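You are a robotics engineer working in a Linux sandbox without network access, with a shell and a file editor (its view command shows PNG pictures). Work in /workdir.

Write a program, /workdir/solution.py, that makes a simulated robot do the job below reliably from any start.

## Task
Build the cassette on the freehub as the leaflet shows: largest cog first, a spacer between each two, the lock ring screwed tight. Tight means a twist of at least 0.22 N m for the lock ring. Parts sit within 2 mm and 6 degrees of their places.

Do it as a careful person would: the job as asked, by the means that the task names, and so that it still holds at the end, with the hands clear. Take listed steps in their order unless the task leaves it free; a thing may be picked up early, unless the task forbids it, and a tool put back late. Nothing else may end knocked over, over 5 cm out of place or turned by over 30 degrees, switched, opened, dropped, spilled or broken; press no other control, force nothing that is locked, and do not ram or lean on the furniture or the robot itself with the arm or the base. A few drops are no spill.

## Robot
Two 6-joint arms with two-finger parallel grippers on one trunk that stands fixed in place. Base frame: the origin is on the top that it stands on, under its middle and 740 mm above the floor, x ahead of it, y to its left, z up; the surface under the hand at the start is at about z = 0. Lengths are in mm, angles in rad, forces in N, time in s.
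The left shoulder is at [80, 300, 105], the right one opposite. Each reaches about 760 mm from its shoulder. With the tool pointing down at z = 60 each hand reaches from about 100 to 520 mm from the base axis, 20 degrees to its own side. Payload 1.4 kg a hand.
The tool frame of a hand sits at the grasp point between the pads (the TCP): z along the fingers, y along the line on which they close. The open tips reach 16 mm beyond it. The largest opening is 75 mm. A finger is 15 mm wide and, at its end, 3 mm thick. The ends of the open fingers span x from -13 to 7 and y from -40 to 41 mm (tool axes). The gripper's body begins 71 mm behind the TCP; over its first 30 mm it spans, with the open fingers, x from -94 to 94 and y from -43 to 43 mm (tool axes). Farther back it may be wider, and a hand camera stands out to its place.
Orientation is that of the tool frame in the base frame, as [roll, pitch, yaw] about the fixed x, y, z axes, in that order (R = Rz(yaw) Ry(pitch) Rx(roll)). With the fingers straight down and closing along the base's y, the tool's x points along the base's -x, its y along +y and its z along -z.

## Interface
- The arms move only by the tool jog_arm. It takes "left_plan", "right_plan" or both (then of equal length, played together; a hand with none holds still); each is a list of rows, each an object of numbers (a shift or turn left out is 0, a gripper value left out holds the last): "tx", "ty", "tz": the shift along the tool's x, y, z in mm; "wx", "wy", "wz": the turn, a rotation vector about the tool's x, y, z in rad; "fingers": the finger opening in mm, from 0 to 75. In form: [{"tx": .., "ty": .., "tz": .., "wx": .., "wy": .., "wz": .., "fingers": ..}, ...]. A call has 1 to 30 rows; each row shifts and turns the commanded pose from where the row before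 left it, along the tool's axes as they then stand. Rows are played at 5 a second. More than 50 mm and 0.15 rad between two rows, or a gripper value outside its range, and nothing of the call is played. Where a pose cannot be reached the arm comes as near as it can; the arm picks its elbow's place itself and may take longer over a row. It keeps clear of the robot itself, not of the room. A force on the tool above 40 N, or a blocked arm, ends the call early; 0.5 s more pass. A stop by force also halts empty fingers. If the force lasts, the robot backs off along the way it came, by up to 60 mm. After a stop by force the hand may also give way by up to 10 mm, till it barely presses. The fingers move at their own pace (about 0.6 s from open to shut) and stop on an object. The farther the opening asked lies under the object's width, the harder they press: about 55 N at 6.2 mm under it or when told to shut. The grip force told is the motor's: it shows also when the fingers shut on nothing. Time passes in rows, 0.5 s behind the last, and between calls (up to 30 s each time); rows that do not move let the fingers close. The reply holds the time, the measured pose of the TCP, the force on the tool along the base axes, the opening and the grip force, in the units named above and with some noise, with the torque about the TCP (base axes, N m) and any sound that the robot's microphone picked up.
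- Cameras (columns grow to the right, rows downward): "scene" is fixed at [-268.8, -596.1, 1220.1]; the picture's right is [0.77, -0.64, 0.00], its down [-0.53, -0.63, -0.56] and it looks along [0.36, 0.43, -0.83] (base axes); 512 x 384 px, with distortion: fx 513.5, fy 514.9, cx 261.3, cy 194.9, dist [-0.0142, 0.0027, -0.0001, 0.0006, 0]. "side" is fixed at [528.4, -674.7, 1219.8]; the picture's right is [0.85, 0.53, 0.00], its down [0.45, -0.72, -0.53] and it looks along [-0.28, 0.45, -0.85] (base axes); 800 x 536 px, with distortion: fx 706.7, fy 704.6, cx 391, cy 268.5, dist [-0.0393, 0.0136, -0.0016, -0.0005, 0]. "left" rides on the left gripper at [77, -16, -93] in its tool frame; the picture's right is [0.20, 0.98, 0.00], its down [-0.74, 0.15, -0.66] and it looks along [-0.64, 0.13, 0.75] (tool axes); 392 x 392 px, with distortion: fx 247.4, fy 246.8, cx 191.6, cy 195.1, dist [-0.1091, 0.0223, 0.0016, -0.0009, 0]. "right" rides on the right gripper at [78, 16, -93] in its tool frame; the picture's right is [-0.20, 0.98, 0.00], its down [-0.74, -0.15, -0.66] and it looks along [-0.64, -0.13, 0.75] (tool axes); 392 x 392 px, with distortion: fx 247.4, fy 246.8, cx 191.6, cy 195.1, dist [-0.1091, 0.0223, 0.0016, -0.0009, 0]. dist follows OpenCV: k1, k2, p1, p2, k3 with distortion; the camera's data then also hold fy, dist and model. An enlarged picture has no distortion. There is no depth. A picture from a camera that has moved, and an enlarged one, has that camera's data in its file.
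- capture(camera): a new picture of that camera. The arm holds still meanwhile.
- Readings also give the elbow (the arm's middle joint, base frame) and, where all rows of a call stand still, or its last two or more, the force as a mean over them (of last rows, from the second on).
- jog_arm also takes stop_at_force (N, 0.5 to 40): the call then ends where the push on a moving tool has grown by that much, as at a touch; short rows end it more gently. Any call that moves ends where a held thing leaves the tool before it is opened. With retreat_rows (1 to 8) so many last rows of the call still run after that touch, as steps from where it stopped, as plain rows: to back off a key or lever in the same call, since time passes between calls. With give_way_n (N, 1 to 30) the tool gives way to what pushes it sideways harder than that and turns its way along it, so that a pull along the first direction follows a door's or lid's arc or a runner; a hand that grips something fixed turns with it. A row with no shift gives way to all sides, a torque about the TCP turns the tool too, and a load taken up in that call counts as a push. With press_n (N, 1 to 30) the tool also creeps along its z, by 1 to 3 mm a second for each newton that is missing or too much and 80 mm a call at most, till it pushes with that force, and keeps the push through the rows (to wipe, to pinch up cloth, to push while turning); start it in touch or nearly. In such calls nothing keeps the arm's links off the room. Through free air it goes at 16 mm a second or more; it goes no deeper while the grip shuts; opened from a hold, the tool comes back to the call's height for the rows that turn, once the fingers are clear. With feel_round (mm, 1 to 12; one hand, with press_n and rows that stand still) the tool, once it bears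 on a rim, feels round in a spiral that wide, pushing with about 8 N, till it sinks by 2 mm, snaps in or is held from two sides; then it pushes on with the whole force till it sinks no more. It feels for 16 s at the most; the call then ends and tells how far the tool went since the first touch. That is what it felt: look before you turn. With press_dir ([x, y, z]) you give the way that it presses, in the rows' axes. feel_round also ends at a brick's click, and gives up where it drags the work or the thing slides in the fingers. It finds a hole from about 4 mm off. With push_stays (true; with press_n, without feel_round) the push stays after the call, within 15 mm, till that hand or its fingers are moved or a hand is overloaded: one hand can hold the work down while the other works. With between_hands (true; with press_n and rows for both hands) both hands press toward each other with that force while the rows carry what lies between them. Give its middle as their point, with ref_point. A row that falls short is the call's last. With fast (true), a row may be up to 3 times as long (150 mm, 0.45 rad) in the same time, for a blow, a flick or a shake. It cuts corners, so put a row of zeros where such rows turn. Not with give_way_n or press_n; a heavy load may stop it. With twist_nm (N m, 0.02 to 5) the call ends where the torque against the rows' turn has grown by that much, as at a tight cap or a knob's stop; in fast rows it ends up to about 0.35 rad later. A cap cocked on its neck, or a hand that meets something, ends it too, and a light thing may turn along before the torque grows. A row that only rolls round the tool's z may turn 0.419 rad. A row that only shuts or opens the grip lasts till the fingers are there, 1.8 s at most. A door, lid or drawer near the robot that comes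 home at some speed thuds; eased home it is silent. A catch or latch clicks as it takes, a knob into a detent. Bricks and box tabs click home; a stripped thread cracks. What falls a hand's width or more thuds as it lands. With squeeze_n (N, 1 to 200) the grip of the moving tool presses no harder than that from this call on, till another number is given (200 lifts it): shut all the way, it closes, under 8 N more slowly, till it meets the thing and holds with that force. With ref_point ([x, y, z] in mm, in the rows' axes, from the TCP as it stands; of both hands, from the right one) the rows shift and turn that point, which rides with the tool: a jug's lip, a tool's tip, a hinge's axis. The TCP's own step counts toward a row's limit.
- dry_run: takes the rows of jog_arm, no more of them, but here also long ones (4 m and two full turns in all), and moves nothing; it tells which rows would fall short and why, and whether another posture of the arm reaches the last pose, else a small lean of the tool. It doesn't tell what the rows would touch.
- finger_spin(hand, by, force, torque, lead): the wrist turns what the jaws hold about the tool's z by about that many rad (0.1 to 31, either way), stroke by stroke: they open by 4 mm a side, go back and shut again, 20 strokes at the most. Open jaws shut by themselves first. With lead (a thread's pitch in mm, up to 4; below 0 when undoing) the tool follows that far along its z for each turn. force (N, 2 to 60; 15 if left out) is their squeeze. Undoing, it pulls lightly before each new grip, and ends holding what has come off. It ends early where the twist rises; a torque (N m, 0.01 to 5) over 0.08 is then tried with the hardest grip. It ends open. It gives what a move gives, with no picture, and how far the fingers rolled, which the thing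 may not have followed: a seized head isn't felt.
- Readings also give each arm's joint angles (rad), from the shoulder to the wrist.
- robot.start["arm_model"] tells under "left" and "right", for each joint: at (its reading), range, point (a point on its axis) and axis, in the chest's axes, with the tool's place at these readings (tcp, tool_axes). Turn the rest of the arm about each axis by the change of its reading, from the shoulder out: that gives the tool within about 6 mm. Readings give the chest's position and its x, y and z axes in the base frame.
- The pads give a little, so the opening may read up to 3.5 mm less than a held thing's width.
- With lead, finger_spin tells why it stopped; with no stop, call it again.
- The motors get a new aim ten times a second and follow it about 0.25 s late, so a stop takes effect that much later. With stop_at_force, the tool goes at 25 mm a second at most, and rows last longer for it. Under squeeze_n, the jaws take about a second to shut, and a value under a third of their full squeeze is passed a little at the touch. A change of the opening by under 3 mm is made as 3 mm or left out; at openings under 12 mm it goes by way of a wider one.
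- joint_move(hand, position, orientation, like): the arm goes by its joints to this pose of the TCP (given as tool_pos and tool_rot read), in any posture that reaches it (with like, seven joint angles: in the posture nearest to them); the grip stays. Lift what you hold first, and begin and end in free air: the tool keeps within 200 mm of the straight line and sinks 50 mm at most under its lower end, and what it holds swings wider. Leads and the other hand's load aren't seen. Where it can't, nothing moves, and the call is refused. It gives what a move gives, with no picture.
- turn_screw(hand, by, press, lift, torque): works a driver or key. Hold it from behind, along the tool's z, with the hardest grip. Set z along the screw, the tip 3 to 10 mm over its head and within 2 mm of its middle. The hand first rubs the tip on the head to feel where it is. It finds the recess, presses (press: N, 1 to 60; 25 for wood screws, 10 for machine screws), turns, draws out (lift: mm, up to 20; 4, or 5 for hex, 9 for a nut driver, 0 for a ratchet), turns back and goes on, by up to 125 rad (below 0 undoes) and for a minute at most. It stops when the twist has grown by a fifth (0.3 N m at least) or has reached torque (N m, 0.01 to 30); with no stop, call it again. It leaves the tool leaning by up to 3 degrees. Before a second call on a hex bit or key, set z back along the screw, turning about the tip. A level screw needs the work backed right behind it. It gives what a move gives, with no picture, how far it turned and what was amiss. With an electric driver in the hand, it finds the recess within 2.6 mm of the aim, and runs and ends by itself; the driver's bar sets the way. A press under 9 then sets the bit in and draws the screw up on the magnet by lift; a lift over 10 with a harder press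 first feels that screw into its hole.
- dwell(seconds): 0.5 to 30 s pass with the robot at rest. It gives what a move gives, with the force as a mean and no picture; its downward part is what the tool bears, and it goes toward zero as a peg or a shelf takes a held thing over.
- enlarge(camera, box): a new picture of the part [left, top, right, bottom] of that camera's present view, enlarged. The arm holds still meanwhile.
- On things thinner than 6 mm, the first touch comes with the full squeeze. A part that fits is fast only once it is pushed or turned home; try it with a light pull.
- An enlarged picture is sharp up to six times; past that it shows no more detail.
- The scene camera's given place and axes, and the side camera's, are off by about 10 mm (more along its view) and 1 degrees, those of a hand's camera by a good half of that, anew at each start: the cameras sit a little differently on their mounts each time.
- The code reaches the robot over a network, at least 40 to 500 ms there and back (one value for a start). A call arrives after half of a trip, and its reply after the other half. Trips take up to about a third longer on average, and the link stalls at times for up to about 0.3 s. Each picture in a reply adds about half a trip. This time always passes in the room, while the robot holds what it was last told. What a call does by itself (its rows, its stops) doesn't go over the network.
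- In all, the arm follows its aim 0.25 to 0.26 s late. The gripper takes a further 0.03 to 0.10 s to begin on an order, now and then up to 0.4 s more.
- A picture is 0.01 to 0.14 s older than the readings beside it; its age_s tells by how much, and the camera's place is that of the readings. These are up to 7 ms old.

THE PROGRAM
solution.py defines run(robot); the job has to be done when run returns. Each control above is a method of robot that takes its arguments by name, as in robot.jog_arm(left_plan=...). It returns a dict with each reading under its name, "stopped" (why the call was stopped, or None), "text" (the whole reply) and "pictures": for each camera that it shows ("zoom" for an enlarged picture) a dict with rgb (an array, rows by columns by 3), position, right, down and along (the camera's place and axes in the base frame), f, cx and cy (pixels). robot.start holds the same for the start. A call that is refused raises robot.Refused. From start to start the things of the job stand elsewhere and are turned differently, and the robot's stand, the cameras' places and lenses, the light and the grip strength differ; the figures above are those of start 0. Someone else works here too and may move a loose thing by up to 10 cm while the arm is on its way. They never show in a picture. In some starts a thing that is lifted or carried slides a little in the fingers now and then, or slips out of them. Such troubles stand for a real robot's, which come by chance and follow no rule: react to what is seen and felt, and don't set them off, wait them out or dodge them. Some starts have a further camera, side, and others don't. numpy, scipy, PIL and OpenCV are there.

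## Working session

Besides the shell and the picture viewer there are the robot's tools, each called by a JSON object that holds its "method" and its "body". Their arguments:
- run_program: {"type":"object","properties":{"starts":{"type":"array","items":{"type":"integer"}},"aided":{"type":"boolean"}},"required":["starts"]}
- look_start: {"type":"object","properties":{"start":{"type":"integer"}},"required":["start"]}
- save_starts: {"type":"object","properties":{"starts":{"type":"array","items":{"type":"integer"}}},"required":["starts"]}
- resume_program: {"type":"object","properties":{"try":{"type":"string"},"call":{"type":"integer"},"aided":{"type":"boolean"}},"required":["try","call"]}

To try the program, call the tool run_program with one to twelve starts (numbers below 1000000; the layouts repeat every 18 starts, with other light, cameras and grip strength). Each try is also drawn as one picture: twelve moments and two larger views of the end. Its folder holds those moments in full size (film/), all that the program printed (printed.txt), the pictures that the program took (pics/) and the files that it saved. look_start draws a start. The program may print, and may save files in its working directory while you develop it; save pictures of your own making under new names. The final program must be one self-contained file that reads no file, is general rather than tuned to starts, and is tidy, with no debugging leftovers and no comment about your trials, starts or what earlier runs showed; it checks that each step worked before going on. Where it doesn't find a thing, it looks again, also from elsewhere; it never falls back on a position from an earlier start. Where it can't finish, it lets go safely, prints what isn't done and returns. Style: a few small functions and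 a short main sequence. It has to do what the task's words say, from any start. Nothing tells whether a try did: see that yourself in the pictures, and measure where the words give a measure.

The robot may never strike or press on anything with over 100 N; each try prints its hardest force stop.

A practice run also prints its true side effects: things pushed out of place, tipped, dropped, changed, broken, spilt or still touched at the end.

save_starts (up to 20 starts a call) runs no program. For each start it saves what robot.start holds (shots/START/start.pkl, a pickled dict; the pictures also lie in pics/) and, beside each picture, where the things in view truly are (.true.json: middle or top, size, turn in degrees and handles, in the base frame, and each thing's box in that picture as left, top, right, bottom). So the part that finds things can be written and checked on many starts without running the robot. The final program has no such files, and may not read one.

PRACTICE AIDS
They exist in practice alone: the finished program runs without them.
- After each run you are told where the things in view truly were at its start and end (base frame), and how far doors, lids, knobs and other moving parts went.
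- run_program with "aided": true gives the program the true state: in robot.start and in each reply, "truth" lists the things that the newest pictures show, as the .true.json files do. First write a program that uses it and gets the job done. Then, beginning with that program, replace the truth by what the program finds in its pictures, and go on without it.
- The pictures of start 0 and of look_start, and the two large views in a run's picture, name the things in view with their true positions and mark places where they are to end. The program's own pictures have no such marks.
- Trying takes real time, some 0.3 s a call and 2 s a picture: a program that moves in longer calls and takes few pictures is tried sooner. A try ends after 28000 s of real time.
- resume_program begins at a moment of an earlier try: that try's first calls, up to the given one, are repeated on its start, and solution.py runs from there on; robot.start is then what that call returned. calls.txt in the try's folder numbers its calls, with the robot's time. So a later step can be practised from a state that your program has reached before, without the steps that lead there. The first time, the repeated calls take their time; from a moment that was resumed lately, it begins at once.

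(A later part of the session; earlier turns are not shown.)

```bash
cd /workdir; cat src/h_cogs.py src/i_rings.py src/j_main.py src/z_dev.py
```

```text
# ---------------------------------------------------------------- putting a cog on

BEST_WAY = 265 * DEG


def by_faces(cog, angle, up):
    """The tool's pose on a cog, in the cog's frame: fingers on both faces, clear of the bore."""
    return frame(polar(max(37.5, cog.radius - 8), angle), -polar(1, angle), up)


def shut_on(arm, part, place, narrowest, widest, squeeze=200):
    """Shuts the fingers on a part and checks their opening."""
    held = inv(arm.pose()) @ place
    width = arm.grip(0, squeeze)
    note('shut', w=width, name=part.name)
    if not narrowest < width < widest:
        raise Trouble(f'the {arm.side} hand did not get hold of the {part.name}')
    arm.part, arm.held, arm.width = part, held, width


def pinch(arm, cog, place, grips, opening, cost):
    """Slides the open fingers over a cog's rim, into the best of these grips, and shuts them."""
    q, approach = arm.rate(grips @ back(42), opening=opening, skip=2)
    note('choice', cost=(cost + approach + arm.rate(grips, opening=opening, skip=6)[1]).min())
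    grip = grips[arm.choose(q, cost + approach + arm.rate(grips, opening=opening, skip=6)[1], opening)]
    arm.settle(grip @ back(42), 1.5)
    arm.glide(grip)
    arm.settle(grip, 1.2, tries=8)
    shut_on(arm, cog, place, 0.4, 3.5)


def way_in(cell, angle):
    """The way round the hub, near the right arm's best, from which a cog held at this angle fits the ribs."""
    return BEST_WAY + wrap(np.angle(cell.ribs) / 9 + angle - BEST_WAY, SPLINE)


def pinch_for_hub(arm, cog, place, angles, opening):
    """Takes a cog at the one of these angles that suits the hub's ribs."""
    grips = place @ by_faces(cog, angles, Z if arm.side == 'right' else -Z)
    pinch(arm, cog, place, grips, opening, (5 * (way_in(arm.cell, angles) - BEST_WAY + 2 * DEG)) ** 2)


def along_rack(arm, cog):
    """Looks for a cog along the rack, from both its ends."""
    arm.cell.other(arm).park()
    for side, y in ((-1, 280), (1, 180), (-1, 380), (-1, 180), (1, 280), (1, 380)):
        target = vec(50, y, cog.radius + 6)
        q, cost, way = arm.viewpoints(target, side * np.arange(90, 140, 10) * DEG, np.array([35, 45, 55]) * DEG, [200, 240])
        arm.travel(q[np.argmin(cost - 2 * abs(way[:, 1]))], fingers=30)
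        view = arm.look(target, 220)
        points = target + vec(*grid(np.arange(-30, 31, 2), np.arange(-70, 71, 2.5)), 0)
        points = points[view.holds(view.pixels(points), 30) & (abs(unit(points - at(view.pose))[:, 1]) > 0.35)]
        place = cog.spot(view, frame(points, -Y, Z)) if len(points) else None
        yield None if place is None else see(arm, cog, place, 3)


def take_standing(arm, cog, place):
    """Takes a cog from above, lifts it out of its slot and draws it edgewise from between its neighbours."""
    angles = np.arange(-30, 46, 3) * DEG
    grips = place @ by_faces(cog, bearing(place[2, :2]) + angles, -Z)
    pinch(arm, cog, place, grips, 30, arm.rate(pose(35 * Z) @ grips, skip=2)[1] + angles ** 2)
    arm.glide(pose(40 * Z) @ arm.pose())
    out, up, spin = grid(np.arange(-120, 121, 15), np.arange(0, 91, 15), [-0.4, -0.2, 0, 0.2, 0.4])
    exits = pose(np.outer(out, unit(np.cross(place[:3, 2], Z))) + np.outer(up, Z)) @ arm.load() @ turn(Z, spin)
    cost = arm.rate(exits @ inv(arm.held))[1] + np.hypot(out, up) / 30 + at(exits)[:, 0] / 40 + abs(spin)
    arm.glide(exits[cost.argmin()] @ inv(arm.held), 15)


def take_hanging(cell, cog, place):
    """The hand on its high side takes a cog that is caught on the hub, and lifts it off."""
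    arm = cell.left if place[1, 2] < -0.1 else cell.right
    cell.other(arm).park()
    pinch_for_hub(arm, cog, place, around(180), 16)
    arm.glide(pose((160 - at(place)[2]) * Z) @ arm.pose(), 5)


def take_lying(cell, cog, place):
    """Takes a lying cog by its bore and its rim, gently, so that the fingertips do not ride over them."""
    span, (ways, pitches) = cog.radius - 16, grid(around(24), np.array([0, 7, 14]) * DEG)
    holds = turn(Z, ways) @ pose([4, -16 - span / 2, 0]) @ from_above(0, pitches, 4)
    arm, hold = stand_over(cell, cog, place, span + 16, lambda _: (holds, 100 * pitches - at(place @ holds)[:, 2] / 5))
    place = level(see(arm, cog, place, 10, True))
    arm.touch_down(place @ hold)
    note('down', tip=apply(inv(place) @ arm.pose(), FINGERTIP), F=np.array(arm.read('contact_force')))
    shut_on(arm, cog, place, span - 5, span + 4, GENTLE)
    arm.glide(pose(50 * Z) @ arm.pose(), 6)


def by_edges(arm):
    return arm.holding() and abs(arm.held[1, 2]) < 0.5


def show_cog(giver, taker):
    """One hand holds its cog up between the arms, and the other one's camera measures it there."""
    cell, side, swings = giver.cell, 1 if giver.side == 'left' else -1, np.eye(4)
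    if by_edges(giver):
        plane = frame(cell.origin() + [230, 30 * side, 185], [0, 0.5 * side, 0.87], Y)
        spins, swings = side * np.arange(50, 131, 20) * DEG, turn(giver.held[1, :3], np.linspace(-1.2, 1.2, 9))
    else:
        plane = frame(cell.origin() + [210, 0, 210], [-0.87, 0, -0.5], Y)
        spins = bearing(plane[2, :2]) + np.array([60, -60]) * DEG
        spins = spins[[apply(plane, polar(1, spins))[:, 1].argmax()]]
    q, cost = giver.rate(plane @ turn(Z, spins - bearing(at(inv(giver.held)))) @ inv(giver.held))
    giver.choose(q, cost + norm(q - giver.read_joints(), axis=1))
    guess = giver.load()
    q, cost, way = taker.viewpoints(at(guess), around(18), np.arange(10, 71, 15) * DEG, [150, 190], opening=24)
    taker.travel(q[cell.whim(cost - abs(way @ guess[:3, 2])).argmin()], fingers=24)
    giver.held = inv(giver.pose()) @ see(taker, giver.part, guess, 12, by_edges(giver), swings)
    return giver.load()


def hand_over(giver, taker):
    place = show_cog(giver, taker)
    angles = bearing(apply(inv(place), at(giver.pose()))) + np.arange(105, 256, 2) * DEG
    pinch_for_hub(taker, giver.part, place, angles, 24)
    giver.grip(giver.read('gripper_width') + (10 if by_edges(giver) else 22))
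    giver.glide(giver.pose() @ back(50))


def take_cog(cell, cog):
    """Gets the cog into the right hand, by its faces; gives False if it is on the hub already."""
    left, right = cell.arms
    if not cell.holder():
        place = find(cell, cog, along_rack(left, cog))
        if round_hub(cog, place) and at(place)[2] < cell.stack + 8:
            return False
        if at(place)[2] > SEAT:
            take_hanging(cell, cog, place)
        elif abs(place[2, 2]) < 0.8:
            take_standing(left, cog, place)
        else:
            take_lying(cell, cog, level(place))
    if by_edges(right):
        hand_over(right, left)
        right.park()
    if not right.holding():
        hand_over(left, right)
    return True


def watch_hub(arm):
    """Sets the left camera steeply over the hub, clear of the right hand's way, and trues it on the hub's tip."""
    q, cost, way = arm.viewpoints(TIP * Z, around(12), np.array([66, 74, 82]) * DEG, [150, 180], opening=25, alone=True)
    centres, radii = arm.balls(q, 25)
    room = np.minimum(norm(centres - [0, -40, 150], axis=-1), norm(centres - [-20, -130, 160], axis=-1)) - radii
    arm.travel(q[arm.cell.whim(cost + np.exp((85 - room.min(1)) / 8) - 4 * way[:, 2]).argmin()], fingers=25)
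    return true_on_tip(arm)


def thread_cog(cell, cog):
    """Hooks the cog's bore over the hub's tip, far side first, and lays it down along the ribs."""
    arm, fix = cell.right, watch_hub(cell.left)

    def turned(T):
        angle = bearing(at(inv(arm.held)))
        return turn(Z, way_in(cell, angle)) @ T @ turn(Z, -angle)

    def tool(tilt, z, out=0.0):
        return turned(pose([out, 0, z]) @ turn(Y, -tilt * DEG)) @ inv(arm.held)

    def measure(span):
        arm.held = inv(arm.pose()) @ fix @ see(cell.left, cog, inv(fix) @ arm.load(), span)

    arm.travel(arm.rate(tool(12, 165, 10))[0])
    measure(10)
    arm.glide(tool(12, 150))
    arm.settle(tool(12, 144, -3), 1.5, at(arm.held))
    measure(3)
    arm.settle(tool(12, 138, -3), 0.8, at(arm.held), 24)
    note('above', miss=norm(at(arm.load()) - at(tool(12, 138, -3) @ arm.held)), held=arm.held)
    for stage in ((12, 133, -3), (12, 133, 3), (10, 128, 1)):
        arm.glide(tool(*stage), 3, rest=1)
    sink(arm, tool(8, 125))
    arm.grip(6)
    tips = norm(at(arm.held)) - FINGERTIP[2]
    arm.glide(tool(6, cell.stack + 6 - 0.1 * tips, cog.radius - 6 - tips), 3, stop_at_force=12)
    note('laid', tip=apply(arm.pose(), [0, 0, 16]), F=np.array(arm.read('contact_force')))
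    arm.glide(arm.pose() @ back(20), 6)
    arm.glide(tool(8, 132, cog.radius + 35 - tips))


def add_cog(cell, cog):
    cell.rack = cog.radius
    if take_cog(cell, cog):
        thread_cog(cell, cog)
    if not seated(cell.right, cog):
        tamp(cell.right)
        if not seated(cell.right, cog):
            raise Trouble(f'the {cog.name} does not sit on the stack')


# ---------------------------------------------------------------- putting a ring on

SWEEP, TIGHT = 50 * DEG, 0.45


def ring_holds(arm, ring, place):
    """Poses of the tool across a ring, with their cost: best where it is level, and along the rails if on them."""
    ways, leans = grid(around(36), np.array([0, 6, 12, 18]) * DEG)
    on_rails = 9 < at(place)[2] < 30 and at(place)[1] < -150
    holds = from_above(ways, stance(arm)[1] + leans, 1 if ring is LOCK_RING else 2.3 if on_rails else 3.8)
    cost = 30 * leans + 300 * (place @ holds)[:, 2, 1] ** 2 + 200 * on_rails * np.cos(ways) ** 2
    return holds, cost + 2 * (arm.side == 'left')


def feel_for_ring(arm, ring, place, hold, opening):
    """Closes gently on a ring, each time less deep while the fingers catch on what it lies on; gives its pose."""
    for lift in np.array([0, 1.5, 3]) + (place[2, 2] < np.cos(7 * DEG)):
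        arm.settle(pose(22 * Z) @ place @ hold, 2.5)
        arm.grip(opening)
        place = see(arm, ring, place, 10)
        arm.touch_down(pose(lift * Z) @ place @ hold)
        note('down', lift=lift, off=apply(arm.pose(), FINGERTIP) - apply(pose(lift * Z) @ place @ hold, FINGERTIP), F=np.array(arm.read('contact_force')))
        excess = arm.grip(0, GENTLE) - 2 * ring.radius
        note('felt', excess=excess)
        if -4 < excess < 1.5:
            return place
        if excess < 0:
            break
        arm.loosen()
    raise Trouble(f'the {arm.side} hand did not get hold of the {ring.name}')


def take_ring(cell, ring):
    """Gets a ring into a hand and gives that arm; gives None if the ring is in place on the hub already."""
    if not cell.holder():
        rails = (scan_bench(cell.right, ring, vec(25, y)) for y in (-235, -330)[::-1 if ring is LOCK_RING else 1])
        place, opening = find(cell, ring, rails), 2 * ring.radius + 14
        if round_hub(ring, place) and (ring is LOCK_RING or seated(cell.right, ring)):
            return None
        arm, hold = stand_over(cell, ring, place, opening, lambda arm: ring_holds(arm, ring, place))
        shut_on(arm, ring, feel_for_ring(arm, ring, place, hold, opening), 2 * ring.radius - 4.5, 2 * ring.radius + 0.3)
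        arm.glide(pose(45 * Z) @ arm.pose())
        return arm
    return cell.holder()


def holding_at(arm, place, tilt=0):
    """The tool's pose for a place of its ring, x being toward the arm; tilt lowers the ring's near side."""
    return turn(Z, stance(arm)[0]) @ pose(place) @ turn(Y, tilt * DEG) @ turn(Z, -bearing(inv(arm.held)[:3, 0])) @ inv(arm.held)


def bring_ring(arm, ring, tilt):
    """Carries a ring to just over the hub's tip; gives the hub's frame as this arm finds it."""
    def measure(span):
        arm.held = inv(arm.pose()) @ see(arm, ring, arm.load(), span)

    arm.travel(arm.rate(holding_at(arm, [-22, 0, 160], 9))[0])
    measure(8)
    hub = inv(true_on_tip(arm))
    arm.glide(hub @ holding_at(arm, 152 * Z, tilt))
    measure(4)
    goal = hub @ holding_at(arm, (136 + ring.height / 2 + tilt / 6) * Z, tilt)
    arm.settle(goal, 0.8, at(arm.held), 24)
    note('above', miss=norm(at(arm.load()) - at(goal @ arm.held)), held=arm.held)
    return hub


def hook_spacer(arm, ring):
    """Dips the spacer's near side past the ribs' tops, draws it against them and levels it on the way down."""
    hub = bring_ring(arm, ring, 11)
    for out, z, tilt in ((0, 126, 11), (3, 119, 11), (-5, 118, 10)):
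        arm.glide(hub @ holding_at(arm, [out, 0, z], tilt), 3, rest=1)
        note('hook', place=apply(turn(Z, -stance(arm)[0]) @ inv(hub), at(arm.load())), F=apply(turn(Z, -stance(arm)[0]), arm.read('contact_force')))
    sink(arm, hub @ holding_at(arm, [-2, 0, max(arm.cell.stack + 1, 110)], 2))
    arm.grip(2 * ring.radius + 12)
    arm.glide(hub @ holding_at(arm, 150 * Z), 8)


def add_spacer(cell, ring):
    arm = take_ring(cell, ring)
    if arm:
        hook_spacer(arm, ring)
        if not seated(arm, ring):
            raise Trouble('the spacer does not sit on the stack')


def start_thread(arm, ring):
    """Stirs the lock ring onto its thread and gives it the first part of a turn."""
    hub, t = bring_ring(arm, ring, 0), np.linspace(0, 1, 16)
    arm.follow(hub @ holding_at(arm, polar(1.5 * np.sin(np.pi * t), 6 * np.pi * t, 141 - 14 * t)), rest=1)
    sink(arm, hub @ holding_at(arm, 129 * Z))
    arm.follow(hub @ turn(Z, -SWEEP * t) @ holding_at(arm, 127 * Z), rest=1, twist_nm=TIGHT)
    note('first', loc=inv(hub) @ arm.pose() @ arm.held, F=np.array(arm.read('contact_force')))
    arm.grip(60)
    return hub


def screw_down(arm, hub):
    """Turns the lock ring stroke by stroke, till two strokes running end on the torque."""
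    way, pitch = stance(arm)
    stroke = hub @ pose(127 * Z) @ from_above(way + np.linspace(SWEEP, -SWEEP, 16), pitch + 4 * DEG, 0)
    arm.settle(stroke[-1], 2, FINGERTIP)
    stops = 0
    for _ in range(40):
        reached = norm(untwist(inv(arm.pose()) @ stroke)[:, 3:], axis=1).argmin()
        arm.follow(stroke[max(reached, 1)::-1])
        arm.settle(stroke[0], 2, FINGERTIP)
        if abs(arm.grip(0) - 2 * LOCK_RING.radius + 1) < 2:
            stops = 0 if arm.follow(stroke, rest=1, twist_nm=TIGHT) else stops + 1
        note('stroke', k=_, w=arm.read('gripper_width'), stops=stops, M=np.array(arm.read('wrist_torque')), loc=inv(hub) @ arm.pose() @ inv(stroke[0]) @ hub @ pose(127 * Z)) if stops or _ % 5 == 0 else 0
        arm.grip(60)
        if stops == 2:
            break
    arm.glide(pose(25 * Z) @ arm.pose())
    return stops == 2


def add_lock_ring(cell, ring):
    cell.rack = 0
    holder = take_ring(cell, ring)
    arm = holder or cell.right
    hub = start_thread(arm, ring) if holder else hover(arm, 60)
    if not (screw_down(arm, hub) and seated(arm, ring)):
        raise Trouble('the lock ring is not tight')


# ---------------------------------------------------------------- the job

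def withdraw(cell):
    """Gets the hands out of whatever went wrong; what they still hold, they keep."""
    for arm in cell.arms:
        if not arm.holding():
            arm.loosen()
    for arm in sorted(cell.arms, key=Arm.holding):
        if arm.clearance(arm.read_joints(), alone=arm.holding()) < 12:
            arm.glide(pose(30 * Z) @ arm.pose() if arm.holding() else arm.pose() @ back(50))
        if not arm.holding():
            arm.park()


def persist(cell, task, *arguments):
    """Carries out a task, and starts it afresh when something goes wrong; a grip that keeps failing is given up."""
    failures_in_hand = 0
    for cell.attempt in range(16):
        try:
            if cell.attempt:
                withdraw(cell)
            if failures_in_hand == 4:
                let_go(cell)
            return task(cell, *arguments)
        except Lost:
            raise
        except Trouble as trouble:
            print(f'{trouble}; trying again')
            note('trouble', why=str(trouble)[:150])
            failures_in_hand = failures_in_hand % 4 + 1 if cell.holder() else 0
    raise Lost('it went wrong too many times')


def let_go(cell):
    """Lays what the hands still hold on the free bench before the hub, and parks the arms."""
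    for arm, side in zip(cell.arms, (1, -1)):
        if arm.holding():
            goals = pose([-130, 90 * side, 0]) @ from_above(around(12), 20 * DEG, 0)
            goals = pose(vec(0, 0, 6 - apply(goals @ arm.held, arm.part.balls)[..., 2].min(1))) @ goals
            arm.glide(goals[arm.choose(*arm.rate(pose(45 * Z) @ goals))])
            arm.grip(min(arm.read('gripper_width') + 20, 75))
            arm.glide(pose(45 * Z) @ arm.pose())
        arm.park()


def get_ready(cell):
    for arm in cell.arms:
        persist(cell, learn_fingers, arm)
    persist(cell, find_hub)
    for arm in cell.arms:
        persist(cell, learn_arm, arm)
    cell.ground = 32


def steps():
    for teeth in (28, 24, 21, 18, 16, 14):
        yield add_cog, Cog(teeth)
        yield (add_spacer, SPACER) if teeth > 14 else (add_lock_ring, LOCK_RING)


def add(cell, task, part):
    persist(cell, task, part)
    cell.stack, cell.clue, cell.tried = cell.stack + part.height, None, []


def run(robot):
    cell, to_do = Cell(robot), list(steps())
    try:
        get_ready(cell)
        while to_do:
            add(cell, *to_do[0])
            to_do.pop(0)
        print('The cassette is built and its lock ring is tight.')
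    except Trouble as trouble:
        print(f'Giving up: {trouble}. Not done: ' + ', '.join(part.name for _, part in to_do))
    try:
        persist(cell, let_go)
    except Trouble:
        print('The hands could not be got clear.')


import pickle, time, traceback
np.set_printoptions(precision=2, suppress=True, linewidth=200)
LOG, TRACE = [], []
def say(*a): print(*a, file=open('dev.txt', 'a'))
CELL = []
def note(tag, view=None, **kw):
    if not CELL or CELL[0].robot is None: LOG.append(dict(tag=tag, view=view, n=0, **kw)); return
    c = CELL[0]
    LOG.append(dict(tag=tag, n=c.robot.n, view=None if view is None else {k: v for k, v in view.__dict__.items() if k != 'tones'}, truth=c.robot.truth, **kw))
    say(f'[{c.robot.n}]', tag, {k: ((untwist(v) * [1, 1, 1, 57.3, 57.3, 57.3]).round(1).tolist() if np.shape(v) == (4, 4) else round(float(v), 2) if isinstance(v, (float, np.floating)) else np.round(v, 2).tolist() if isinstance(v, np.ndarray) else v) for k, v in kw.items() if k[0] != '_'})
class Counter:
    def __init__(s, robot, n=0): s.r = robot; s.start = robot.start; s.n = n; s.Refused = robot.Refused; s.truth = robot.start.get('truth')
    def __getattr__(s, name):
        def f(**kw):
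            s.n += 1; r = getattr(s.r, name)(**kw)
            if r.get('truth'): s.truth = r['truth']
            if name == 'jog_arm':
                side = 'left' if 'left_plan' in kw else 'right'
                TRACE.append((s.n, side, [f.name for f in traceback.extract_stack()[-8:-3]], r[side + '_contact_force'], r[side + '_tool_pos'], at(getattr(CELL[0], side).sent).copy(), r[side + '_joint angles']))
            if any(w in r.get('text','').lower() for w in ('crack','thud','click')): say(f'[{s.n}] SOUND', [x for x in r['text'].split('\n') if any(w in x.lower() for w in ('crack','thud','click'))])
            if r.get('stopped'): say(f'[{s.n}] STOP', name, r['stopped'][:90])
            return r
        return f
def checkpoint(name, **extra):
    c = CELL[0]
    st = dict(cell={k: v for k, v in c.__dict__.items() if k not in ('robot', 'left', 'right', 'arms', 'lenses', 'reading')}, lenses={k: {a: b for a, b in v.__dict__.items() if a != 'tones'} for k, v in c.lenses.items()},
              arms=[{k: (v and v.name if k == 'part' else v) for k, v in a.__dict__.items() if k != 'cell'} for a in c.arms], n=c.robot.n, extra=extra, reading={k: v for k, v in c.reading.items() if k != 'pictures'})
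    pickle.dump(st, open(f'cp_{name}.pkl', 'wb')); say('checkpoint', name, c.robot.n)
def restore(robot, path):
    st = pickle.load(open(path, 'rb')); c = Cell.__new__(Cell); c.clue = None; c.tried = []; c.attempt = 0; c.leaflet = LEAFLET; c.chance = np.random.default_rng(0); c.__dict__.update(st['cell']); c.rack = min(c.rack, 60) if c.rack < 60 or 'tried' in st['cell'] else min(c.rack / 2 - 4, 60); c.reading = st['reading']
    c.robot = Counter(robot, st['n']) if robot else None
    c.lenses = {k: mkview(d) for k, d in st['lenses'].items()}
    c.arms = []
    for d in st['arms']:
        a = Arm.__new__(Arm); a.part = a.held = None; a.width = a.opening = 0; a.__dict__.update(d); a.part = mkpart(a.part); a.cell = c; c.arms.append(a)
    c.left, c.right = c.arms; CELL[:] = [c]; c.extra = st['extra']; return c
def mkpart(n): return n and (SPACER if n == 'spacer' else LOCK_RING if n == 'lock ring' else Cog(int(n[:2])))
def mkview(d):
    v = View.__new__(View); v.__dict__.update(d); v.tones = cv2.GaussianBlur(np.sqrt(v.rgb.astype(np.float32) / 255), (0, 0), 0.8); return v
def fresh(robot):
    c = Cell(Counter(robot)); CELL[:] = [c]; return c
def run(robot):
    try: experiment(robot)
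    except Exception as e: say(traceback.format_exc()[-1500:]); print('FAILED', repr(e)[:150])
    finally: pickle.dump(LOG, open('log.pkl', 'wb')); pickle.dump(TRACE, open('trace.pkl', 'wb'))
```

```bash
cd /workdir; cat dev/mk.sh dev/final.py dev/xd.py dev/xe.py dev/xg.py dev/xh.py dev/s7.py dev/lib.py dev/ed.py
```

```text
#!/bin/bash
cd /workdir; cat src/[a-z]_*.py dev/$1.py > solution.py; python3 -m py_compile solution.py; rm -rf __pycache__
import glob,re,ast,sys
s=''.join(open(f).read() for f in sorted(glob.glob('/workdir/src/[a-y]_*.py')))
s='\n'.join(l for l in s.split('\n') if not l.lstrip().startswith('note(')).rstrip()+'\n'
assert 'note(' not in s
t=ast.parse(s)
names=[n.id for n in ast.walk(t) if isinstance(n,ast.Name) and isinstance(n.ctx,ast.Load)]+[n.attr for n in ast.walk(t) if isinstance(n,ast.Attribute) and isinstance(n.ctx,ast.Load)]
for n in ast.walk(t):
    if isinstance(n,(ast.FunctionDef,ast.ClassDef)) and n.name not in names and n.name not in('run','__init__'): print('unused def',n.name)
    if isinstance(n,ast.FunctionDef):
        used={m.id for m in ast.walk(n) if isinstance(m,ast.Name) and isinstance(m.ctx,ast.Load)}
        made={m.id for m in ast.walk(n) if isinstance(m,ast.Name) and isinstance(m.ctx,ast.Store)}|{a.arg for a in n.args.args}
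        if made-used-{'_','self'}: print('unused in',n.name,made-used-{'_','self'})
for n in t.body:
    if isinstance(n,ast.Assign):
        for m in ast.walk(n.targets[0]):
            if isinstance(m,ast.Name) and m.id not in names: print('unused const',m.id)
print('lines',s.count('\n'),'longer than 120:',sum(len(l)>120 for l in s.split('\n')))
open('/workdir/solution.py','w').write(s)
DROPS = {}
def arm_drop(c, when):
    """dev only: open the fingers after so many moving rows with a part in hand"""
    c.drop = when
_play = Arm.play
def play(self, path, fingers=None, rest=0, **o):
    c = self.cell; d = getattr(c, 'drop', None)
    if d is not None and self.holding() and len(path) and not c.other(self).holding() and sys._getframe(1).f_code.co_name in ('travel', 'follow'):
        if d(self, path) is not None:
            k = d(self, path); c.drop = None
            if k: _play(self, path[:k])
            say('DROP', self.part.name, self.side, at(self.load()).round(), 'tilt', round(np.arccos(abs(self.load()[2, 2])) / DEG), [f.name for f in traceback.extract_stack()[-5:-1]])
            _play(self, [], 75, rest=4); _play(self, [], 0, rest=2); self.anchor()
            raise Trouble('dropped on purpose')
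        c.rows += len(path)
    return _play(self, path, fingers, rest, **o)
import sys
Arm.play = play
def after_rows(c, n):
    c.rows = 0
    return lambda arm, path: n - c.rows if n - c.rows < len(path) else None
def job(c, first=0, last=12, drops=None):
    for i, (task, part) in list(enumerate(steps()))[first:last]:
        c.drop = None if drops is None else drops(i, part)
        say('PART', i, part.name)
        add(c, task, part)
        say('rows', getattr(c, 'rows', 0)); c.drop = None
        checkpoint(f'p{i + 1}')
    persist(c, let_go)
    print('DONE', c.robot.n, c.reading['clock'])
DROPS = {}
def arm_drop(c, when):
    """dev only: open the fingers after so many moving rows with a part in hand"""
    c.drop = when
_play = Arm.play
def play(self, path, fingers=None, rest=0, **o):
    c = self.cell; d = getattr(c, 'drop', None)
    if d is not None and self.holding() and len(path) and not c.other(self).holding() and sys._getframe(1).f_code.co_name in ('travel', 'follow'):
        if d(self, path) is not None:
            k = d(self, path); c.drop = None
            if k: _play(self, path[:k])
            say('DROP', self.part.name, self.side, at(self.load()).round(), 'tilt', round(np.arccos(abs(self.load()[2, 2])) / DEG), [f.name for f in traceback.extract_stack()[-5:-1]])
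            _play(self, [], 75, rest=4); _play(self, [], 0, rest=2); self.anchor()
            raise Trouble('dropped on purpose')
        c.rows += len(path)
    return _play(self, path, fingers, rest, **o)
import sys
Arm.play = play
def after_rows(c, n):
    c.rows = 0
    return lambda arm, path: n - c.rows if n - c.rows < len(path) else None
def job(c, first=0, last=12, drops=None):
    for i, (task, part) in list(enumerate(steps()))[first:last]:
        c.drop = None if drops is None else drops(i, part)
        say('PART', i, part.name)
        add(c, task, part)
        say('rows', getattr(c, 'rows', 0)); c.drop = None
        checkpoint(f'p{i + 1}')
    persist(c, let_go)
    print('DONE', c.robot.n, c.reading['clock'])
def experiment(robot):
    open('/workdir/NOTES.md').close()
    c=fresh(robot); get_ready(c); checkpoint('ready')
    rng=np.random.default_rng(int(abs(c.left.errors).sum()*1e4)%100000)
    job(c,0,12,lambda i,part: after_rows(c,int(rng.integers(2,72 if isinstance(part,Cog) else 30))))
DROPS = {}
def arm_drop(c, when):
    """dev only: open the fingers after so many moving rows with a part in hand"""
    c.drop = when
_play = Arm.play
def play(self, path, fingers=None, rest=0, **o):
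    c = self.cell; d = getattr(c, 'drop', None)
    if d is not None and self.holding() and len(path) and not c.other(self).holding() and sys._getframe(1).f_code.co_name in ('travel', 'follow'):
        if d(self, path) is not None:
            k = d(self, path); c.drop = None
            if k: _play(self, path[:k])
            say('DROP', self.part.name, self.side, at(self.load()).round(), 'tilt', round(np.arccos(abs(self.load()[2, 2])) / DEG), [f.name for f in traceback.extract_stack()[-5:-1]])
            _play(self, [], 75, rest=4); _play(self, [], 0, rest=2); self.anchor()
            raise Trouble('dropped on purpose')
        c.rows += len(path)
    return _play(self, path, fingers, rest, **o)
import sys
Arm.play = play
def after_rows(c, n):
    c.rows = 0
    return lambda arm, path: n - c.rows if n - c.rows < len(path) else None
def job(c, first=0, last=12, drops=None):
    for i, (task, part) in list(enumerate(steps()))[first:last]:
        c.drop = None if drops is None else drops(i, part)
        say('PART', i, part.name)
        add(c, task, part)
        say('rows', getattr(c, 'rows', 0)); c.drop = None
        checkpoint(f'p{i + 1}')
    persist(c, let_go)
    print('DONE', c.robot.n, c.reading['clock'])
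def experiment(robot):
    open('/workdir/NOTES.md').close()
    c=fresh(robot); get_ready(c); checkpoint('ready')
    job(c)
exec(open('/workdir/dev/xd.py').read())
def experiment(robot):
    import json
    q=np.array(robot.start['right_joint angles']); t=robot.start['clock']
    path,n,i,j={'a':('036_start14/cp_p9',699,9,11)}['a']
    c=restore(robot,f'/workdir/runs/{path}.pkl'); c.robot.n=n; c.reading=robot.start; c.right.anchor(); c.left.anchor()
    job(c,i,j)
import sys,glob,re
for d in sorted(glob.glob(f'/workdir/runs/{sys.argv[1]}*')):
    print(d.split('/')[-1]); part=None; out=[]
    for l in open(d+'/dev.txt'):
        l=l.rstrip()
        if l.startswith('PART'): out.append('  '+l[5:]+':')
        elif l.startswith('DROP'): out[-1]+=' DROP '+re.sub(r'\s+',' ',l.split(' ',2)[2].replace('cog ','').replace('ring ','')).replace("'",'').replace(', glide, follow]',']').replace(', travel]',']')
        elif 'trouble' in l and 'purpose' not in l and out: out[-1]+=' |'+l.split(']')[0][1:]+' '+l.split("'why': ")[1][5:55]
        elif l.startswith('checkpoint p'): out[-1]+=' OK@'+l.split()[-1]
        elif 'Lost' in l and 'raise' not in l: out.append(l[-80:])
        elif 'STOP' in l and 'force' in l: out[-1]+=' FORCE'
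    print('\n'.join(o[:600] for o in out))
import glob,pickle,json,sys,os
for _f in sorted(glob.glob('/workdir/src/[a-y]_*.py')): exec(compile(open(_f).read(),_f,'exec'),globals())
np.set_printoptions(precision=2,suppress=True,linewidth=200)
sys.path.insert(0,'/workdir/dev')
from mont import mont
def true_hub(s):
    d=json.load(open(f'/workdir/shots/{s%18}/pics/000_scene.true.json'))
    c=[t for t in d['things'] if t['name'].startswith('eighteen')][0]['centre']; return np.array([round(c[0]-50,-1),round(c[1]-145,-1),0])
def draw(v,*sets,k=2,gain=1.):
    im=cv2.resize(v.rgb[:,:,::-1],None,fx=k,fy=k,interpolation=cv2.INTER_CUBIC); im=(255*(im/255.)**(1/gain)).astype(np.uint8)
    for P,c in zip(sets,[(0,0,255),(0,255,0),(255,0,255),(0,255,255),(255,255,0),(255,0,0)]*5):
        for u in v.pixels(np.reshape(P,(-1,3))): cv2.circle(im,tuple(np.clip(np.round((u+.5)*k-.5),-99,9999).astype(int).tolist()),1,c,-1)
    return im
exec(open('/workdir/src/z_dev.py').read().split('def run(')[0],globals())
def load(run):
    d=f'/workdir/runs/{run}'; d=d if os.path.isdir(d) else sorted(glob.glob(d+'*'))[-1]
    L=pickle.load(open(d+'/log.pkl','rb'))
    for l in L:
        if l['view']: l['view']=mkview(l['view'])
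    return L
class Fake:
    Refused=Exception
    def __init__(s,start): s.start=pickle.load(open(f'/workdir/shots/{start}/start.pkl','rb'))
def fake_cell(s):
    c=Cell(Fake(s)); h=true_hub(s)
    for a in c.arms:
        a.errors[:2]=-h[:2]; a.guess[:2]=-h[:2]; park(a)
    return c
def park(a,q=PARKED):
    j=np.zeros(7); j[JOINTS]=q; r=a.cell.reading; r[a.side+'_joint angles']=j; T=a.chain(q)[0]
    r[a.side+'_tool_pos']=at(T); r[a.side+'_tool_rot']=Rotation.from_matrix(T[:3,:3]).as_euler('xyz')
def tile(l,size,gain=1.3,label=''):
    v=l['view']; S=[]
    if l['tag']=='tip': S=[apply(l['T'],tip_edges(v.eye(l['T']))[:,0])]
    if l.get('_P') is not None: S=[l['_P']]
    im=draw(v,*S,k=2 if S else 1,gain=gain); im=cv2.resize(im,(size,size),interpolation=cv2.INTER_AREA); cv2.putText(im,f"{label} {l['n']} {l['tag']}",(3,14),0,.5,(0,255,255),1); return im
def show(runs,tags=None,size=392,cols=4,sl=slice(None),gain=1.3,out='/workdir/pics/m.png'):
    ims=[]
    for run in [runs] if isinstance(runs,str) else runs:
        ims+=[tile(l,size,gain,run.split('start')[-1]) for l in [l for l in load(run) if l['view'] and (tags is None or l['tag'] in tags)][sl]]
    mont(ims,out,size,cols)
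def sub(f,a,b):
    f='/workdir/src/'+f; s=open(f).read(); assert s.count(a)==1,(f,s.count(a),a); open(f,'w').write(s.replace(a,b))
def between(f,a,b,new):
    f='/workdir/src/'+f; s=open(f).read(); i=s.index(a); j=s.index(b,i+1) if b else len(s); open(f,'w').write(s[:i]+new+s[j:])
```

```bash
cd /workdir; ls runs | tail -8; d=$(ls -d runs/039*201*); ls $d; awk '/^\[(1[5-9][0-9]|2[0-4][0-9])\]|^DROP|^PART/' $d/dev.txt | cut -c1-220 | head -80
```

```text
036_start14
036_start8
037_start14
038_start14
039_start200
039_start201
039_start202
039_start204
calls.txt
cp_p1.pkl
cp_p10.pkl
cp_p2.pkl
cp_p3.pkl
cp_p4.pkl
cp_p5.pkl
cp_p6.pkl
cp_p7.pkl
cp_p8.pkl
cp_p9.pkl
cp_ready.pkl
dev.txt
film
film.png
log.pkl
pics
printed.txt
solution.py
trace.pkl
PART 0 28T cog
DROP 28T cog left [-58. -49. 202.] tilt 64 ['hand_over', 'show_cog', 'choose', 'travel']
PART 1 spacer
[153] ring {'T': [76.1, -258.6, 14.6, 0.2, 10.1, -0.0], 'score': 0.95, 'share': 0.9}
[156] down {'lift': 2.5, 'off': [-0.44, 0.72, -0.69], 'F': [2.1, -0.8, 1.1]}
[157] felt {'excess': 3.8}
[163] ring {'T': [76.4, -258.9, 14.5, 0.2, 10.1, -0.0], 'score': 0.96, 'share': 0.93}
[171] down {'lift': 4.0, 'off': [0.13, -0.41, 0.14], 'F': [1.1, 0.1, 0.2]}
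[172] felt {'excess': -40.8}
[172] trouble {'why': 'the right hand did not get hold of the spacer'}
[179] ring {'T': [70.8, -197.8, 13.5, -0.7, -0.5, -0.0], 'score': 0.98, 'share': 0.98}
[180] ring {'T': [70.7, -198.0, 14.2, -0.7, -0.2, -0.0], 'score': 0.98, 'share': 0.95}
[181] choice {'side': 'right', 'cost': 0.84, 'way': -89.9, 'lean': 24.0}
[186] ring {'T': [70.2, -195.7, 15.9, -0.5, 0.1, -0.0], 'score': 0.83, 'share': 0.94}
[193] down {'lift': 0.0, 'off': [-0.92, -0.66, -0.37], 'F': [-0.4, -0.3, -0.8]}
[194] felt {'excess': -1.0}
[195] shut {'w': 41.5, 'name': 'spacer'}
[198] ring {'T': [8.0, 14.0, 160.3, 8.3, -2.0, -28.9], 'score': 0.98, 'share': 0.91}
[199] tip {'T': [0.6, 2.4, 69.8, -0.0, 0.0, 0.0], 'share': 0.66}
[201] ring {'T': [3.3, 7.9, 147.5, 9.4, -5.2, 0.0], 'score': 0.95, 'share': 0.87}
[202] above {'miss': 0.49, 'held': [2.9, 0.1, 12.3, 79.8, -136.6, -16.9]}
DROP spacer right [  0.   2. 131.] tilt 11 ['add_spacer', 'hook_spacer', 'glide', 'follow']
[206] trouble {'why': 'dropped on purpose'}
[213] ring {'T': [-1.1, 2.4, 118.6, 11.1, -36.3, -2.4], 'score': 0.97, 'share': 0.93}
[214] ring {'T': [-0.7, 2.7, 118.0, 9.2, -36.0, 3.1], 'score': 0.97, 'share': 0.87}
[215] tip {'T': [-1.9, 1.8, 69.2, -0.0, 0.0, -0.0], 'share': 0.74}
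[215] seated {'name': 'spacer', 'dz': -0.64, 'share': 0.2}
[216] choice {'side': 'right', 'cost': 11.66, 'way': -169.4, 'lean': 24.0}
[219] ring {'T': [-1.3, -1.3, 127.3, 8.9, -23.0, 4.0], 'score': 0.22, 'share': 0.41}
[220] ring {'T': [-2.9, 0.7, 125.3, 18.7, -18.3, 8.3], 'score': 0.38, 'share': 0.56}
[227] bears {'lead': [-2.21, -5.23, -16.53], 'F': [-0.1, 0.3, 0.5], 'push': 11}
[227] down {'lift': 1.0, 'off': [1.16, 2.27, 6.68], 'F': [-0.1, 0.3, 0.5]}
[228] felt {'excess': -7.5}
[228] trouble {'why': 'the right hand did not get hold of the spacer'}
[235] ring {'T': [1.5, -1.3, 120.2, 24.7, -0.7, 3.7], 'score': 0.9, 'share': 0.81}
[236] ring {'T': [1.4, -1.3, 120.4, 24.7, 0.2, -0.0], 'score': 0.91, 'share': 0.83}
[237] tip {'T': [-0.5, 0.3, 69.4, -0.0, 0.0, -0.0], 'share': 0.61}
[237] seated {'name': 'spacer', 'dz': -0.43, 'share': 0.18}
[238] choice {'side': 'right', 'cost': 6.33, 'way': -90.18, 'lean': 24.0}
[241] ring {'T': [2.1, 1.9, 122.9, 24.6, 0.4, 0.0], 'score': 0.8, 'share': 0.8}
[247] down {'lift': 1.0, 'off': [0.3, -0.14, 0.18], 'F': [-0.2, 1.0, 0.6]}
[248] felt {'excess': -1.0}
[249] shut {'w': 41.5, 'name': 'spacer'}
PART 2 24T cog
DROP 24T cog left [-62. -44. 207.] tilt 69 ['hand_over', 'show_cog', 'choose', 'travel']
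PART 3 spacer
DROP spacer right [ 15. -75. 166.] tilt 13 ['add_spacer', 'hook_spacer', 'bring_ring', 'travel']
PART 4 21T cog
DROP 21T cog left [-54. 392. 116.] tilt 88 ['hand_over', 'show_cog', 'choose', 'travel']
PART 5 spacer
DROP spacer right [  2.   6. 146.] tilt 11 ['bring_ring', 'settle', 'glide', 'follow']
PART 6 18T cog
DROP 18T cog right [-11.  -9. 171.] tilt 17 ['persist', 'add_cog', 'thread_cog', 'travel']
PART 7 spacer
DROP spacer right [  9. -13. 162.] tilt 7 ['add_spacer', 'hook_spacer', 'bring_ring', 'travel']
PART 8 16T cog
DROP 16T cog left [-46. 119. 174.] tilt 82 ['hand_over', 'show_cog', 'choose', 'travel']
PART 9 spacer
DROP spacer left [106. -33. 111.] tilt 2 ['add_spacer', 'hook_spacer', 'bring_ring', 'travel']
PART 10 14T cog
DROP 14T cog left [ 44. 339.  69.] tilt 90 ['take_cog', 'take_standing', 'glide', 'follow']
```

```bash
cd /workdir; python3 dev/s7.py 039
```

```text
039_start200
  0 28T cog: DROP left [ 47. 293. 89.] tilt 87 [take_cog, take_standing] OK@121
  1 spacer: DROP right [ 4. 4. 148.] tilt 10 [bring_ring, settle] OK@188
  2 24T cog: DROP right [-80. -92. 198.] tilt 62 [persist, add_cog, thread_cog] |240 left arm: stopped in row 5 (left hand): the held t OK@305
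  3 spacer: DROP right [ 17. 7. 169.] tilt 11 [add_spacer, hook_spacer, bring_ring] OK@393
  4 21T cog: DROP right [ 1. 3. 140.] tilt 12 [thread_cog, settle] OK@466
  5 spacer: DROP right [ 19. -63. 174.] tilt 16 [add_spacer, hook_spacer, bring_ring] FORCE |514 right arm: stopped in row 2 (right hand): the forc FORCE |538 right arm: stopped in row 2 (right hand): the forc FORCE |563 right arm: stopped in row 2 (right hand): the forc FORCE |589 right arm: stopped in row 2 (right hand): the forc FORCE |615 right arm: stopped in row 2 (right hand): the forc FORCE |641 right arm: stopped in row 2 (right hand): the forc FORCE |666 right arm: stopped in row 2 (right hand): the forc FORCE |692 right arm: stopped in row 2 (right hand): the forc FORCE |718 right a
  6 18T cog: DROP right [ 1. 3. 136.] tilt 12 [thread_cog, settle] OK@880
  7 spacer: DROP right [ 45. 11. 180.] tilt 14 [add_spacer, hook_spacer, bring_ring] FORCE |951 right arm: stopped in row 2 (right hand): the forc FORCE |978 right arm: stopped in row 2 (right hand): the forc FORCE |1002 right arm: stopped in row 2 (right hand): the forc FORCE |1026 right arm: stopped in row 2 (right hand): the forc FORCE |1052 right arm: stopped in row 2 (right hand): the forc FORCE |1086 right arm: stopped in row 2 (right hand): the forc FORCE |1112 right arm: stopped in row 2 (right hand): the forc FORCE |1138 right arm: stopped in row 2 (right hand): the forc FORCE |1164 r
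<run_path>.Lost: it went wrong too many times
039_start201
  0 28T cog: DROP left [-58. -49. 202.] tilt 64 [hand_over, show_cog, choose] OK@133
  1 spacer: |172 right hand did not get hold of the spacer'} DROP right [ 0. 2. 131.] tilt 11 [add_spacer, hook_spacer] |228 right hand did not get hold of the spacer'} OK@264
  2 24T cog: DROP left [-62. -44. 207.] tilt 69 [hand_over, show_cog, choose] OK@353
  3 spacer: DROP right [ 15. -75. 166.] tilt 13 [add_spacer, hook_spacer, bring_ring] |399 right arm: stopped in row 10 (right hand): the hel OK@437
  4 21T cog: DROP left [-54. 392. 116.] tilt 88 [hand_over, show_cog, choose] |474 left arm: stopped in row 18 (left hand): the held  FORCE |490 left arm: stopped in row 3 (left hand): the force  |514 right arm: stopped in row 5 (right hand): the held OK@590
  5 spacer: DROP right [ 2. 6. 146.] tilt 11 [bring_ring, settle] OK@624
  6 18T cog: DROP right [-11. -9. 171.] tilt 17 [persist, add_cog, thread_cog] OK@724
  7 spacer: DROP right [ 9. -13. 162.] tilt 7 [add_spacer, hook_spacer, bring_ring] OK@783
  8 16T cog: DROP left [-46. 119. 174.] tilt 82 [hand_over, show_cog, choose] OK@848
  9 spacer: DROP left [106. -33. 111.] tilt 2 [add_spacer, hook_spacer, bring_ring] OK@918
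  10 14T cog: DROP left [ 44. 339. 69.] tilt 90 [take_cog, take_standing]
<run_path>.Lost: the 14T cog is nowhere to be seen
039_start202
  0 28T cog: DROP right [ 1. 3. 133.] tilt 12 [add_cog, thread_cog] OK@116
  1 spacer: DROP right [ -1. 2. 140.] tilt 11 [bring_ring, settle] OK@174
  2 24T cog: DROP right [-20. -5. 168.] tilt 27 [persist, add_cog, thread_cog] OK@279
  3 spacer: DROP right [ 66. -256. 63.] tilt 2 [add_spacer, hook_spacer, bring_ring] |340 spacer does not sit on the stack'} OK@375
  4 21T cog: DROP left [-54. 393. 117.] tilt 87 [hand_over, show_cog, choose] OK@441
  5 spacer: DROP right [ -22. -272. 46.] tilt 1 [add_spacer, take_ring] OK@490
  6 18T cog: DROP right [ 1. 3. 132.] tilt 12 [add_cog, thread_cog] OK@552
  7 spacer: DROP right [ -18. -190. 123.] tilt 4 [add_spacer, hook_spacer, bring_ring] OK@608
  8 16T cog: DROP right [ 1. 3. 139.] tilt 12 [thread_cog, settle] OK@672
  9 spacer: DROP right [ 3. 3. 145.] tilt 11 [bring_ring, settle] OK@702
  10 14T cog: DROP right [-42. -4. 189.] tilt 48 [persist, add_cog, thread_cog] OK@818
  11 lock ring: DROP right [ 1. 6. 152.] tilt 1 [bring_ring, settle] OK@1004
039_start204
  0 28T cog: DROP right [-76. -57. 173.] tilt 68 [persist, add_cog, thread_cog] |110 left arm: stopped in row 4 (left hand): the held t |142 left hand did not get hold of the 28T cog'} OK@206
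  1 spacer: DROP right [ 70. -273. 49.] tilt 1 [add_spacer, take_ring] OK@277
  2 24T cog: DROP right [-35. -17. 176.] tilt 35 [persist, add_cog, thread_cog] OK@398
  3 spacer: DROP right [ 65. -149. 96.] tilt 9 [add_spacer, hook_spacer, bring_ring] OK@461
  4 21T cog: DROP right [ 1. -1. 130.] tilt 11 [add_cog, thread_cog] |512 right arm did not get there'} |519 right arm did not get there'} |526 right arm did not get there'} |531 right arm: stopped in row 11 (right hand): the hel OK@629
  5 spacer: DROP right [ -19. -197. 63.] tilt 9 [add_spacer, hook_spacer, bring_ring] OK@680
  6 18T cog: OK@726
  7 spacer: DROP right [ -23. -282. 51.] tilt 11 [add_spacer, hook_spacer, bring_ring] OK@774
  8 16T cog: DROP right [ -0. 3. 134.] tilt 12 [add_cog, thread_cog] OK@841
  9 spacer: DROP right [ 6. -84. 168.] tilt 20 [add_spacer, hook_spacer, bring_ring] |914 spacer does not sit on the stack'} OK@922
  10 14T cog: DROP right [ 1. 3. 137.] tilt 12 [thread_cog, settle] OK@1106
  11 lock ring: DROP right [ 65. -351. 51.] tilt 2 [add_lock_ring, take_ring] OK@1295
```

```bash
cd /workdir; for s in 201 202 200 204; do echo == $s; grep -E "sink.*cog|laid|tamped|seated.*cog|above.*held|^PART.*cog" runs/039_start$s/dev.txt | grep -vE "above" | cut -c1-150 | head -36; done
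```

```text
== 201
PART 0 28T cog
[81] seated {'name': '28T cog', 'dz': -0.69, 'share': 0.07}
[128] sink {'name': '28T cog', 'place': [0.67, -1.27, 124.86], 'F': [0.3, 0.2, 1.2]}
[130] laid {'tip': [-9.56, -50.69, 105.94], 'F': [-1.0, -0.6, 0.9]}
[133] seated {'name': '28T cog', 'dz': -0.09, 'share': 0.84}
PART 2 24T cog
[289] seated {'name': '24T cog', 'dz': -2.13, 'share': 0.06}
[348] sink {'name': '24T cog', 'place': [0.48, -0.82, 125.34], 'F': [0.0, -0.8, 1.4]}
[350] laid {'tip': [-5.91, -43.07, 108.71], 'F': [0.9, 0.2, 1.4]}
[353] seated {'name': '24T cog', 'dz': -0.33, 'share': 0.82}
PART 4 21T cog
[481] seated {'name': '21T cog', 'dz': -1.2, 'share': 0.1}
[497] seated {'name': '21T cog', 'dz': 1.32, 'share': 0.09}
[585] sink {'name': '21T cog', 'place': [0.24, -0.48, 122.84], 'F': [0.3, 0.2, 0.0]}
[587] laid {'tip': [-6.98, -36.65, 113.79], 'F': [-0.6, 1.6, 1.1]}
[590] seated {'name': '21T cog', 'dz': -0.29, 'share': 0.81}
PART 6 18T cog
[664] seated {'name': '18T cog', 'dz': -0.87, 'share': 0.1}
[719] sink {'name': '18T cog', 'place': [0.44, -1.57, 124.71], 'F': [0.9, 1.1, 1.5]}
[721] laid {'tip': [-3.8, -30.82, 117.17], 'F': [0.2, 1.1, 1.0]}
[724] seated {'name': '18T cog', 'dz': -0.22, 'share': 0.77}
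PART 8 16T cog
[843] sink {'name': '16T cog', 'place': [0.65, -1.05, 123.21], 'F': [0.5, 0.4, 1.4]}
[845] laid {'tip': [-5.63, -28.67, 119.65], 'F': [0.3, 0.2, 0.8]}
[848] seated {'name': '16T cog', 'dz': -0.32, 'share': 0.81}
PART 10 14T cog
[1014] seated {'name': '14T cog', 'dz': 0.42, 'share': 0.15}
== 202
PART 0 28T cog
[111] sink {'name': '28T cog', 'place': [1.02, -1.55, 124.27], 'F': [1.2, 1.5, 0.5]}
[113] laid {'tip': [-8.92, -50.38, 103.94], 'F': [0.2, 0.6, 0.6]}
[116] seated {'name': '28T cog', 'dz': -0.56, 'share': 0.79}
PART 2 24T cog
[217] seated {'name': '24T cog', 'dz': -1.37, 'share': 0.07}
[274] sink {'name': '24T cog', 'place': [0.24, -0.72, 124.56], 'F': [0.6, 0.7, 1.8]}
[276] laid {'tip': [-12.06, -41.78, 106.28], 'F': [-0.4, -0.1, 1.0]}
[279] seated {'name': '24T cog', 'dz': -0.42, 'share': 0.76}
PART 4 21T cog
[436] sink {'name': '21T cog', 'place': [0.78, -1.08, 125.23], 'F': [-0.4, 0.0, 0.9]}
[438] laid {'tip': [-6.47, -37.31, 112.23], 'F': [0.4, 0.6, 0.5]}
[441] seated {'name': '21T cog', 'dz': -0.36, 'share': 0.79}
PART 6 18T cog
[547] sink {'name': '18T cog', 'place': [-0.11, 0.01, 128.15], 'F': [0.7, 0.9, 0.9]}
[549] laid {'tip': [-8.79, -30.6, 118.02], 'F': [1.7, 0.9, 0.5]}
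[552] seated {'name': '18T cog', 'dz': -0.19, 'share': 0.76}
PART 8 16T cog
[667] sink {'name': '16T cog', 'place': [0.32, -0.78, 123.77], 'F': [0.2, -0.1, 0.6]}
[669] laid {'tip': [-10.93, -28.34, 118.51], 'F': [-1.2, -0.6, 1.3]}
[672] seated {'name': '16T cog', 'dz': -0.37, 'share': 0.75}
PART 10 14T cog
[739] seated {'name': '14T cog', 'dz': -0.0, 'share': 0.17}
[813] sink {'name': '14T cog', 'place': [0.81, -0.94, 125.49], 'F': [0.4, 0.7, 2.2]}
[815] laid {'tip': [-8.15, -23.37, 123.84], 'F': [0.3, 0.3, 0.8]}
[818] seated {'name': '14T cog', 'dz': -0.54, 'share': 0.81}
== 200
PART 0 28T cog
[116] sink {'name': '28T cog', 'place': [0.98, -0.86, 125.01], 'F': [0.3, 0.2, 0.8]}
[118] laid {'tip': [-11.0, -50.64, 104.88], 'F': [1.5, 0.8, 0.9]}
[121] seated {'name': '28T cog', 'dz': 0.07, 'share': 0.77}
PART 2 24T cog
[300] sink {'name': '24T cog', 'place': [0.32, -1.43, 126.03], 'F': [0.6, 2.0, 0.4]}
[302] laid {'tip': [-7.95, -42.4, 108.44], 'F': [-0.1, 0.4, 0.4]}
[305] seated {'name': '24T cog', 'dz': -0.12, 'share': 0.78}
PART 4 21T cog
[461] sink {'name': '21T cog', 'place': [0.45, -0.95, 122.6], 'F': [0.3, 0.2, 0.2]}
[463] laid {'tip': [-16.7, -34.36, 113.0], 'F': [1.1, 1.2, -0.1]}
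[466] seated {'name': '21T cog', 'dz': -0.13, 'share': 0.69}
PART 6 18T cog
[875] sink {'name': '18T cog', 'place': [0.62, -1.2, 128.53], 'F': [0.8, 0.9, 0.8]}
[877] laid {'tip': [-12.86, -30.49, 116.18], 'F': [-1.2, 0.3, 1.5]}
[880] seated {'name': '18T cog', 'dz': -0.02, 'share': 0.68}
== 204
PART 0 28T cog
[201] sink {'name': '28T cog', 'place': [0.39, -0.51, 128.9], 'F': [0.4, -0.2, 1.5]}
[203] laid {'tip': [-9.62, -51.01, 101.46], 'F': [-0.8, 1.2, 1.0]}
[206] seated {'name': '28T cog', 'dz': 0.07, 'share': 0.79}
PART 2 24T cog
[322] seated {'name': '24T cog', 'dz': -0.95, 'share': 0.07}
[393] sink {'name': '24T cog', 'place': [1.0, 0.32, 129.39], 'F': [1.0, 0.8, -0.3]}
[395] laid {'tip': [-7.64, -43.35, 102.68], 'F': [0.0, 0.6, 0.7]}
[398] seated {'name': '24T cog', 'dz': -0.15, 'share': 0.74}
PART 4 21T cog
[629] seated {'name': '21T cog', 'dz': 0.44, 'share': 0.7}
PART 6 18T cog
[721] sink {'name': '18T cog', 'place': [0.68, -1.05, 123.98], 'F': [0.4, -0.2, 1.0]}
[723] laid {'tip': [-5.94, -31.26, 114.74], 'F': [0.5, 0.2, -1.1]}
[726] seated {'name': '18T cog', 'dz': -0.09, 'share': 0.72}
PART 8 16T cog
[836] sink {'name': '16T cog', 'place': [0.32, -0.78, 124.54], 'F': [-1.0, -1.5, 1.5]}
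[838] laid {'tip': [-0.38, -27.63, 115.86], 'F': [-0.1, 0.3, 1.5]}
[841] seated {'name': '16T cog', 'dz': -0.28, 'share': 0.77}
PART 10 14T cog
[971] seated {'name': '14T cog', 'dz': 0.47, 'share': 0.14}
[1101] sink {'name': '14T cog', 'place': [0.53, -0.79, 123.44], 'F': [-0.3, 0.3, 1.6]}
[1103] laid {'tip': [-6.85, -22.72, 121.95], 'F': [0.2, 0.7, 2.0]}
[1106] seated {'name': '14T cog', 'dz': -0.33, 'share': 0.76}
```

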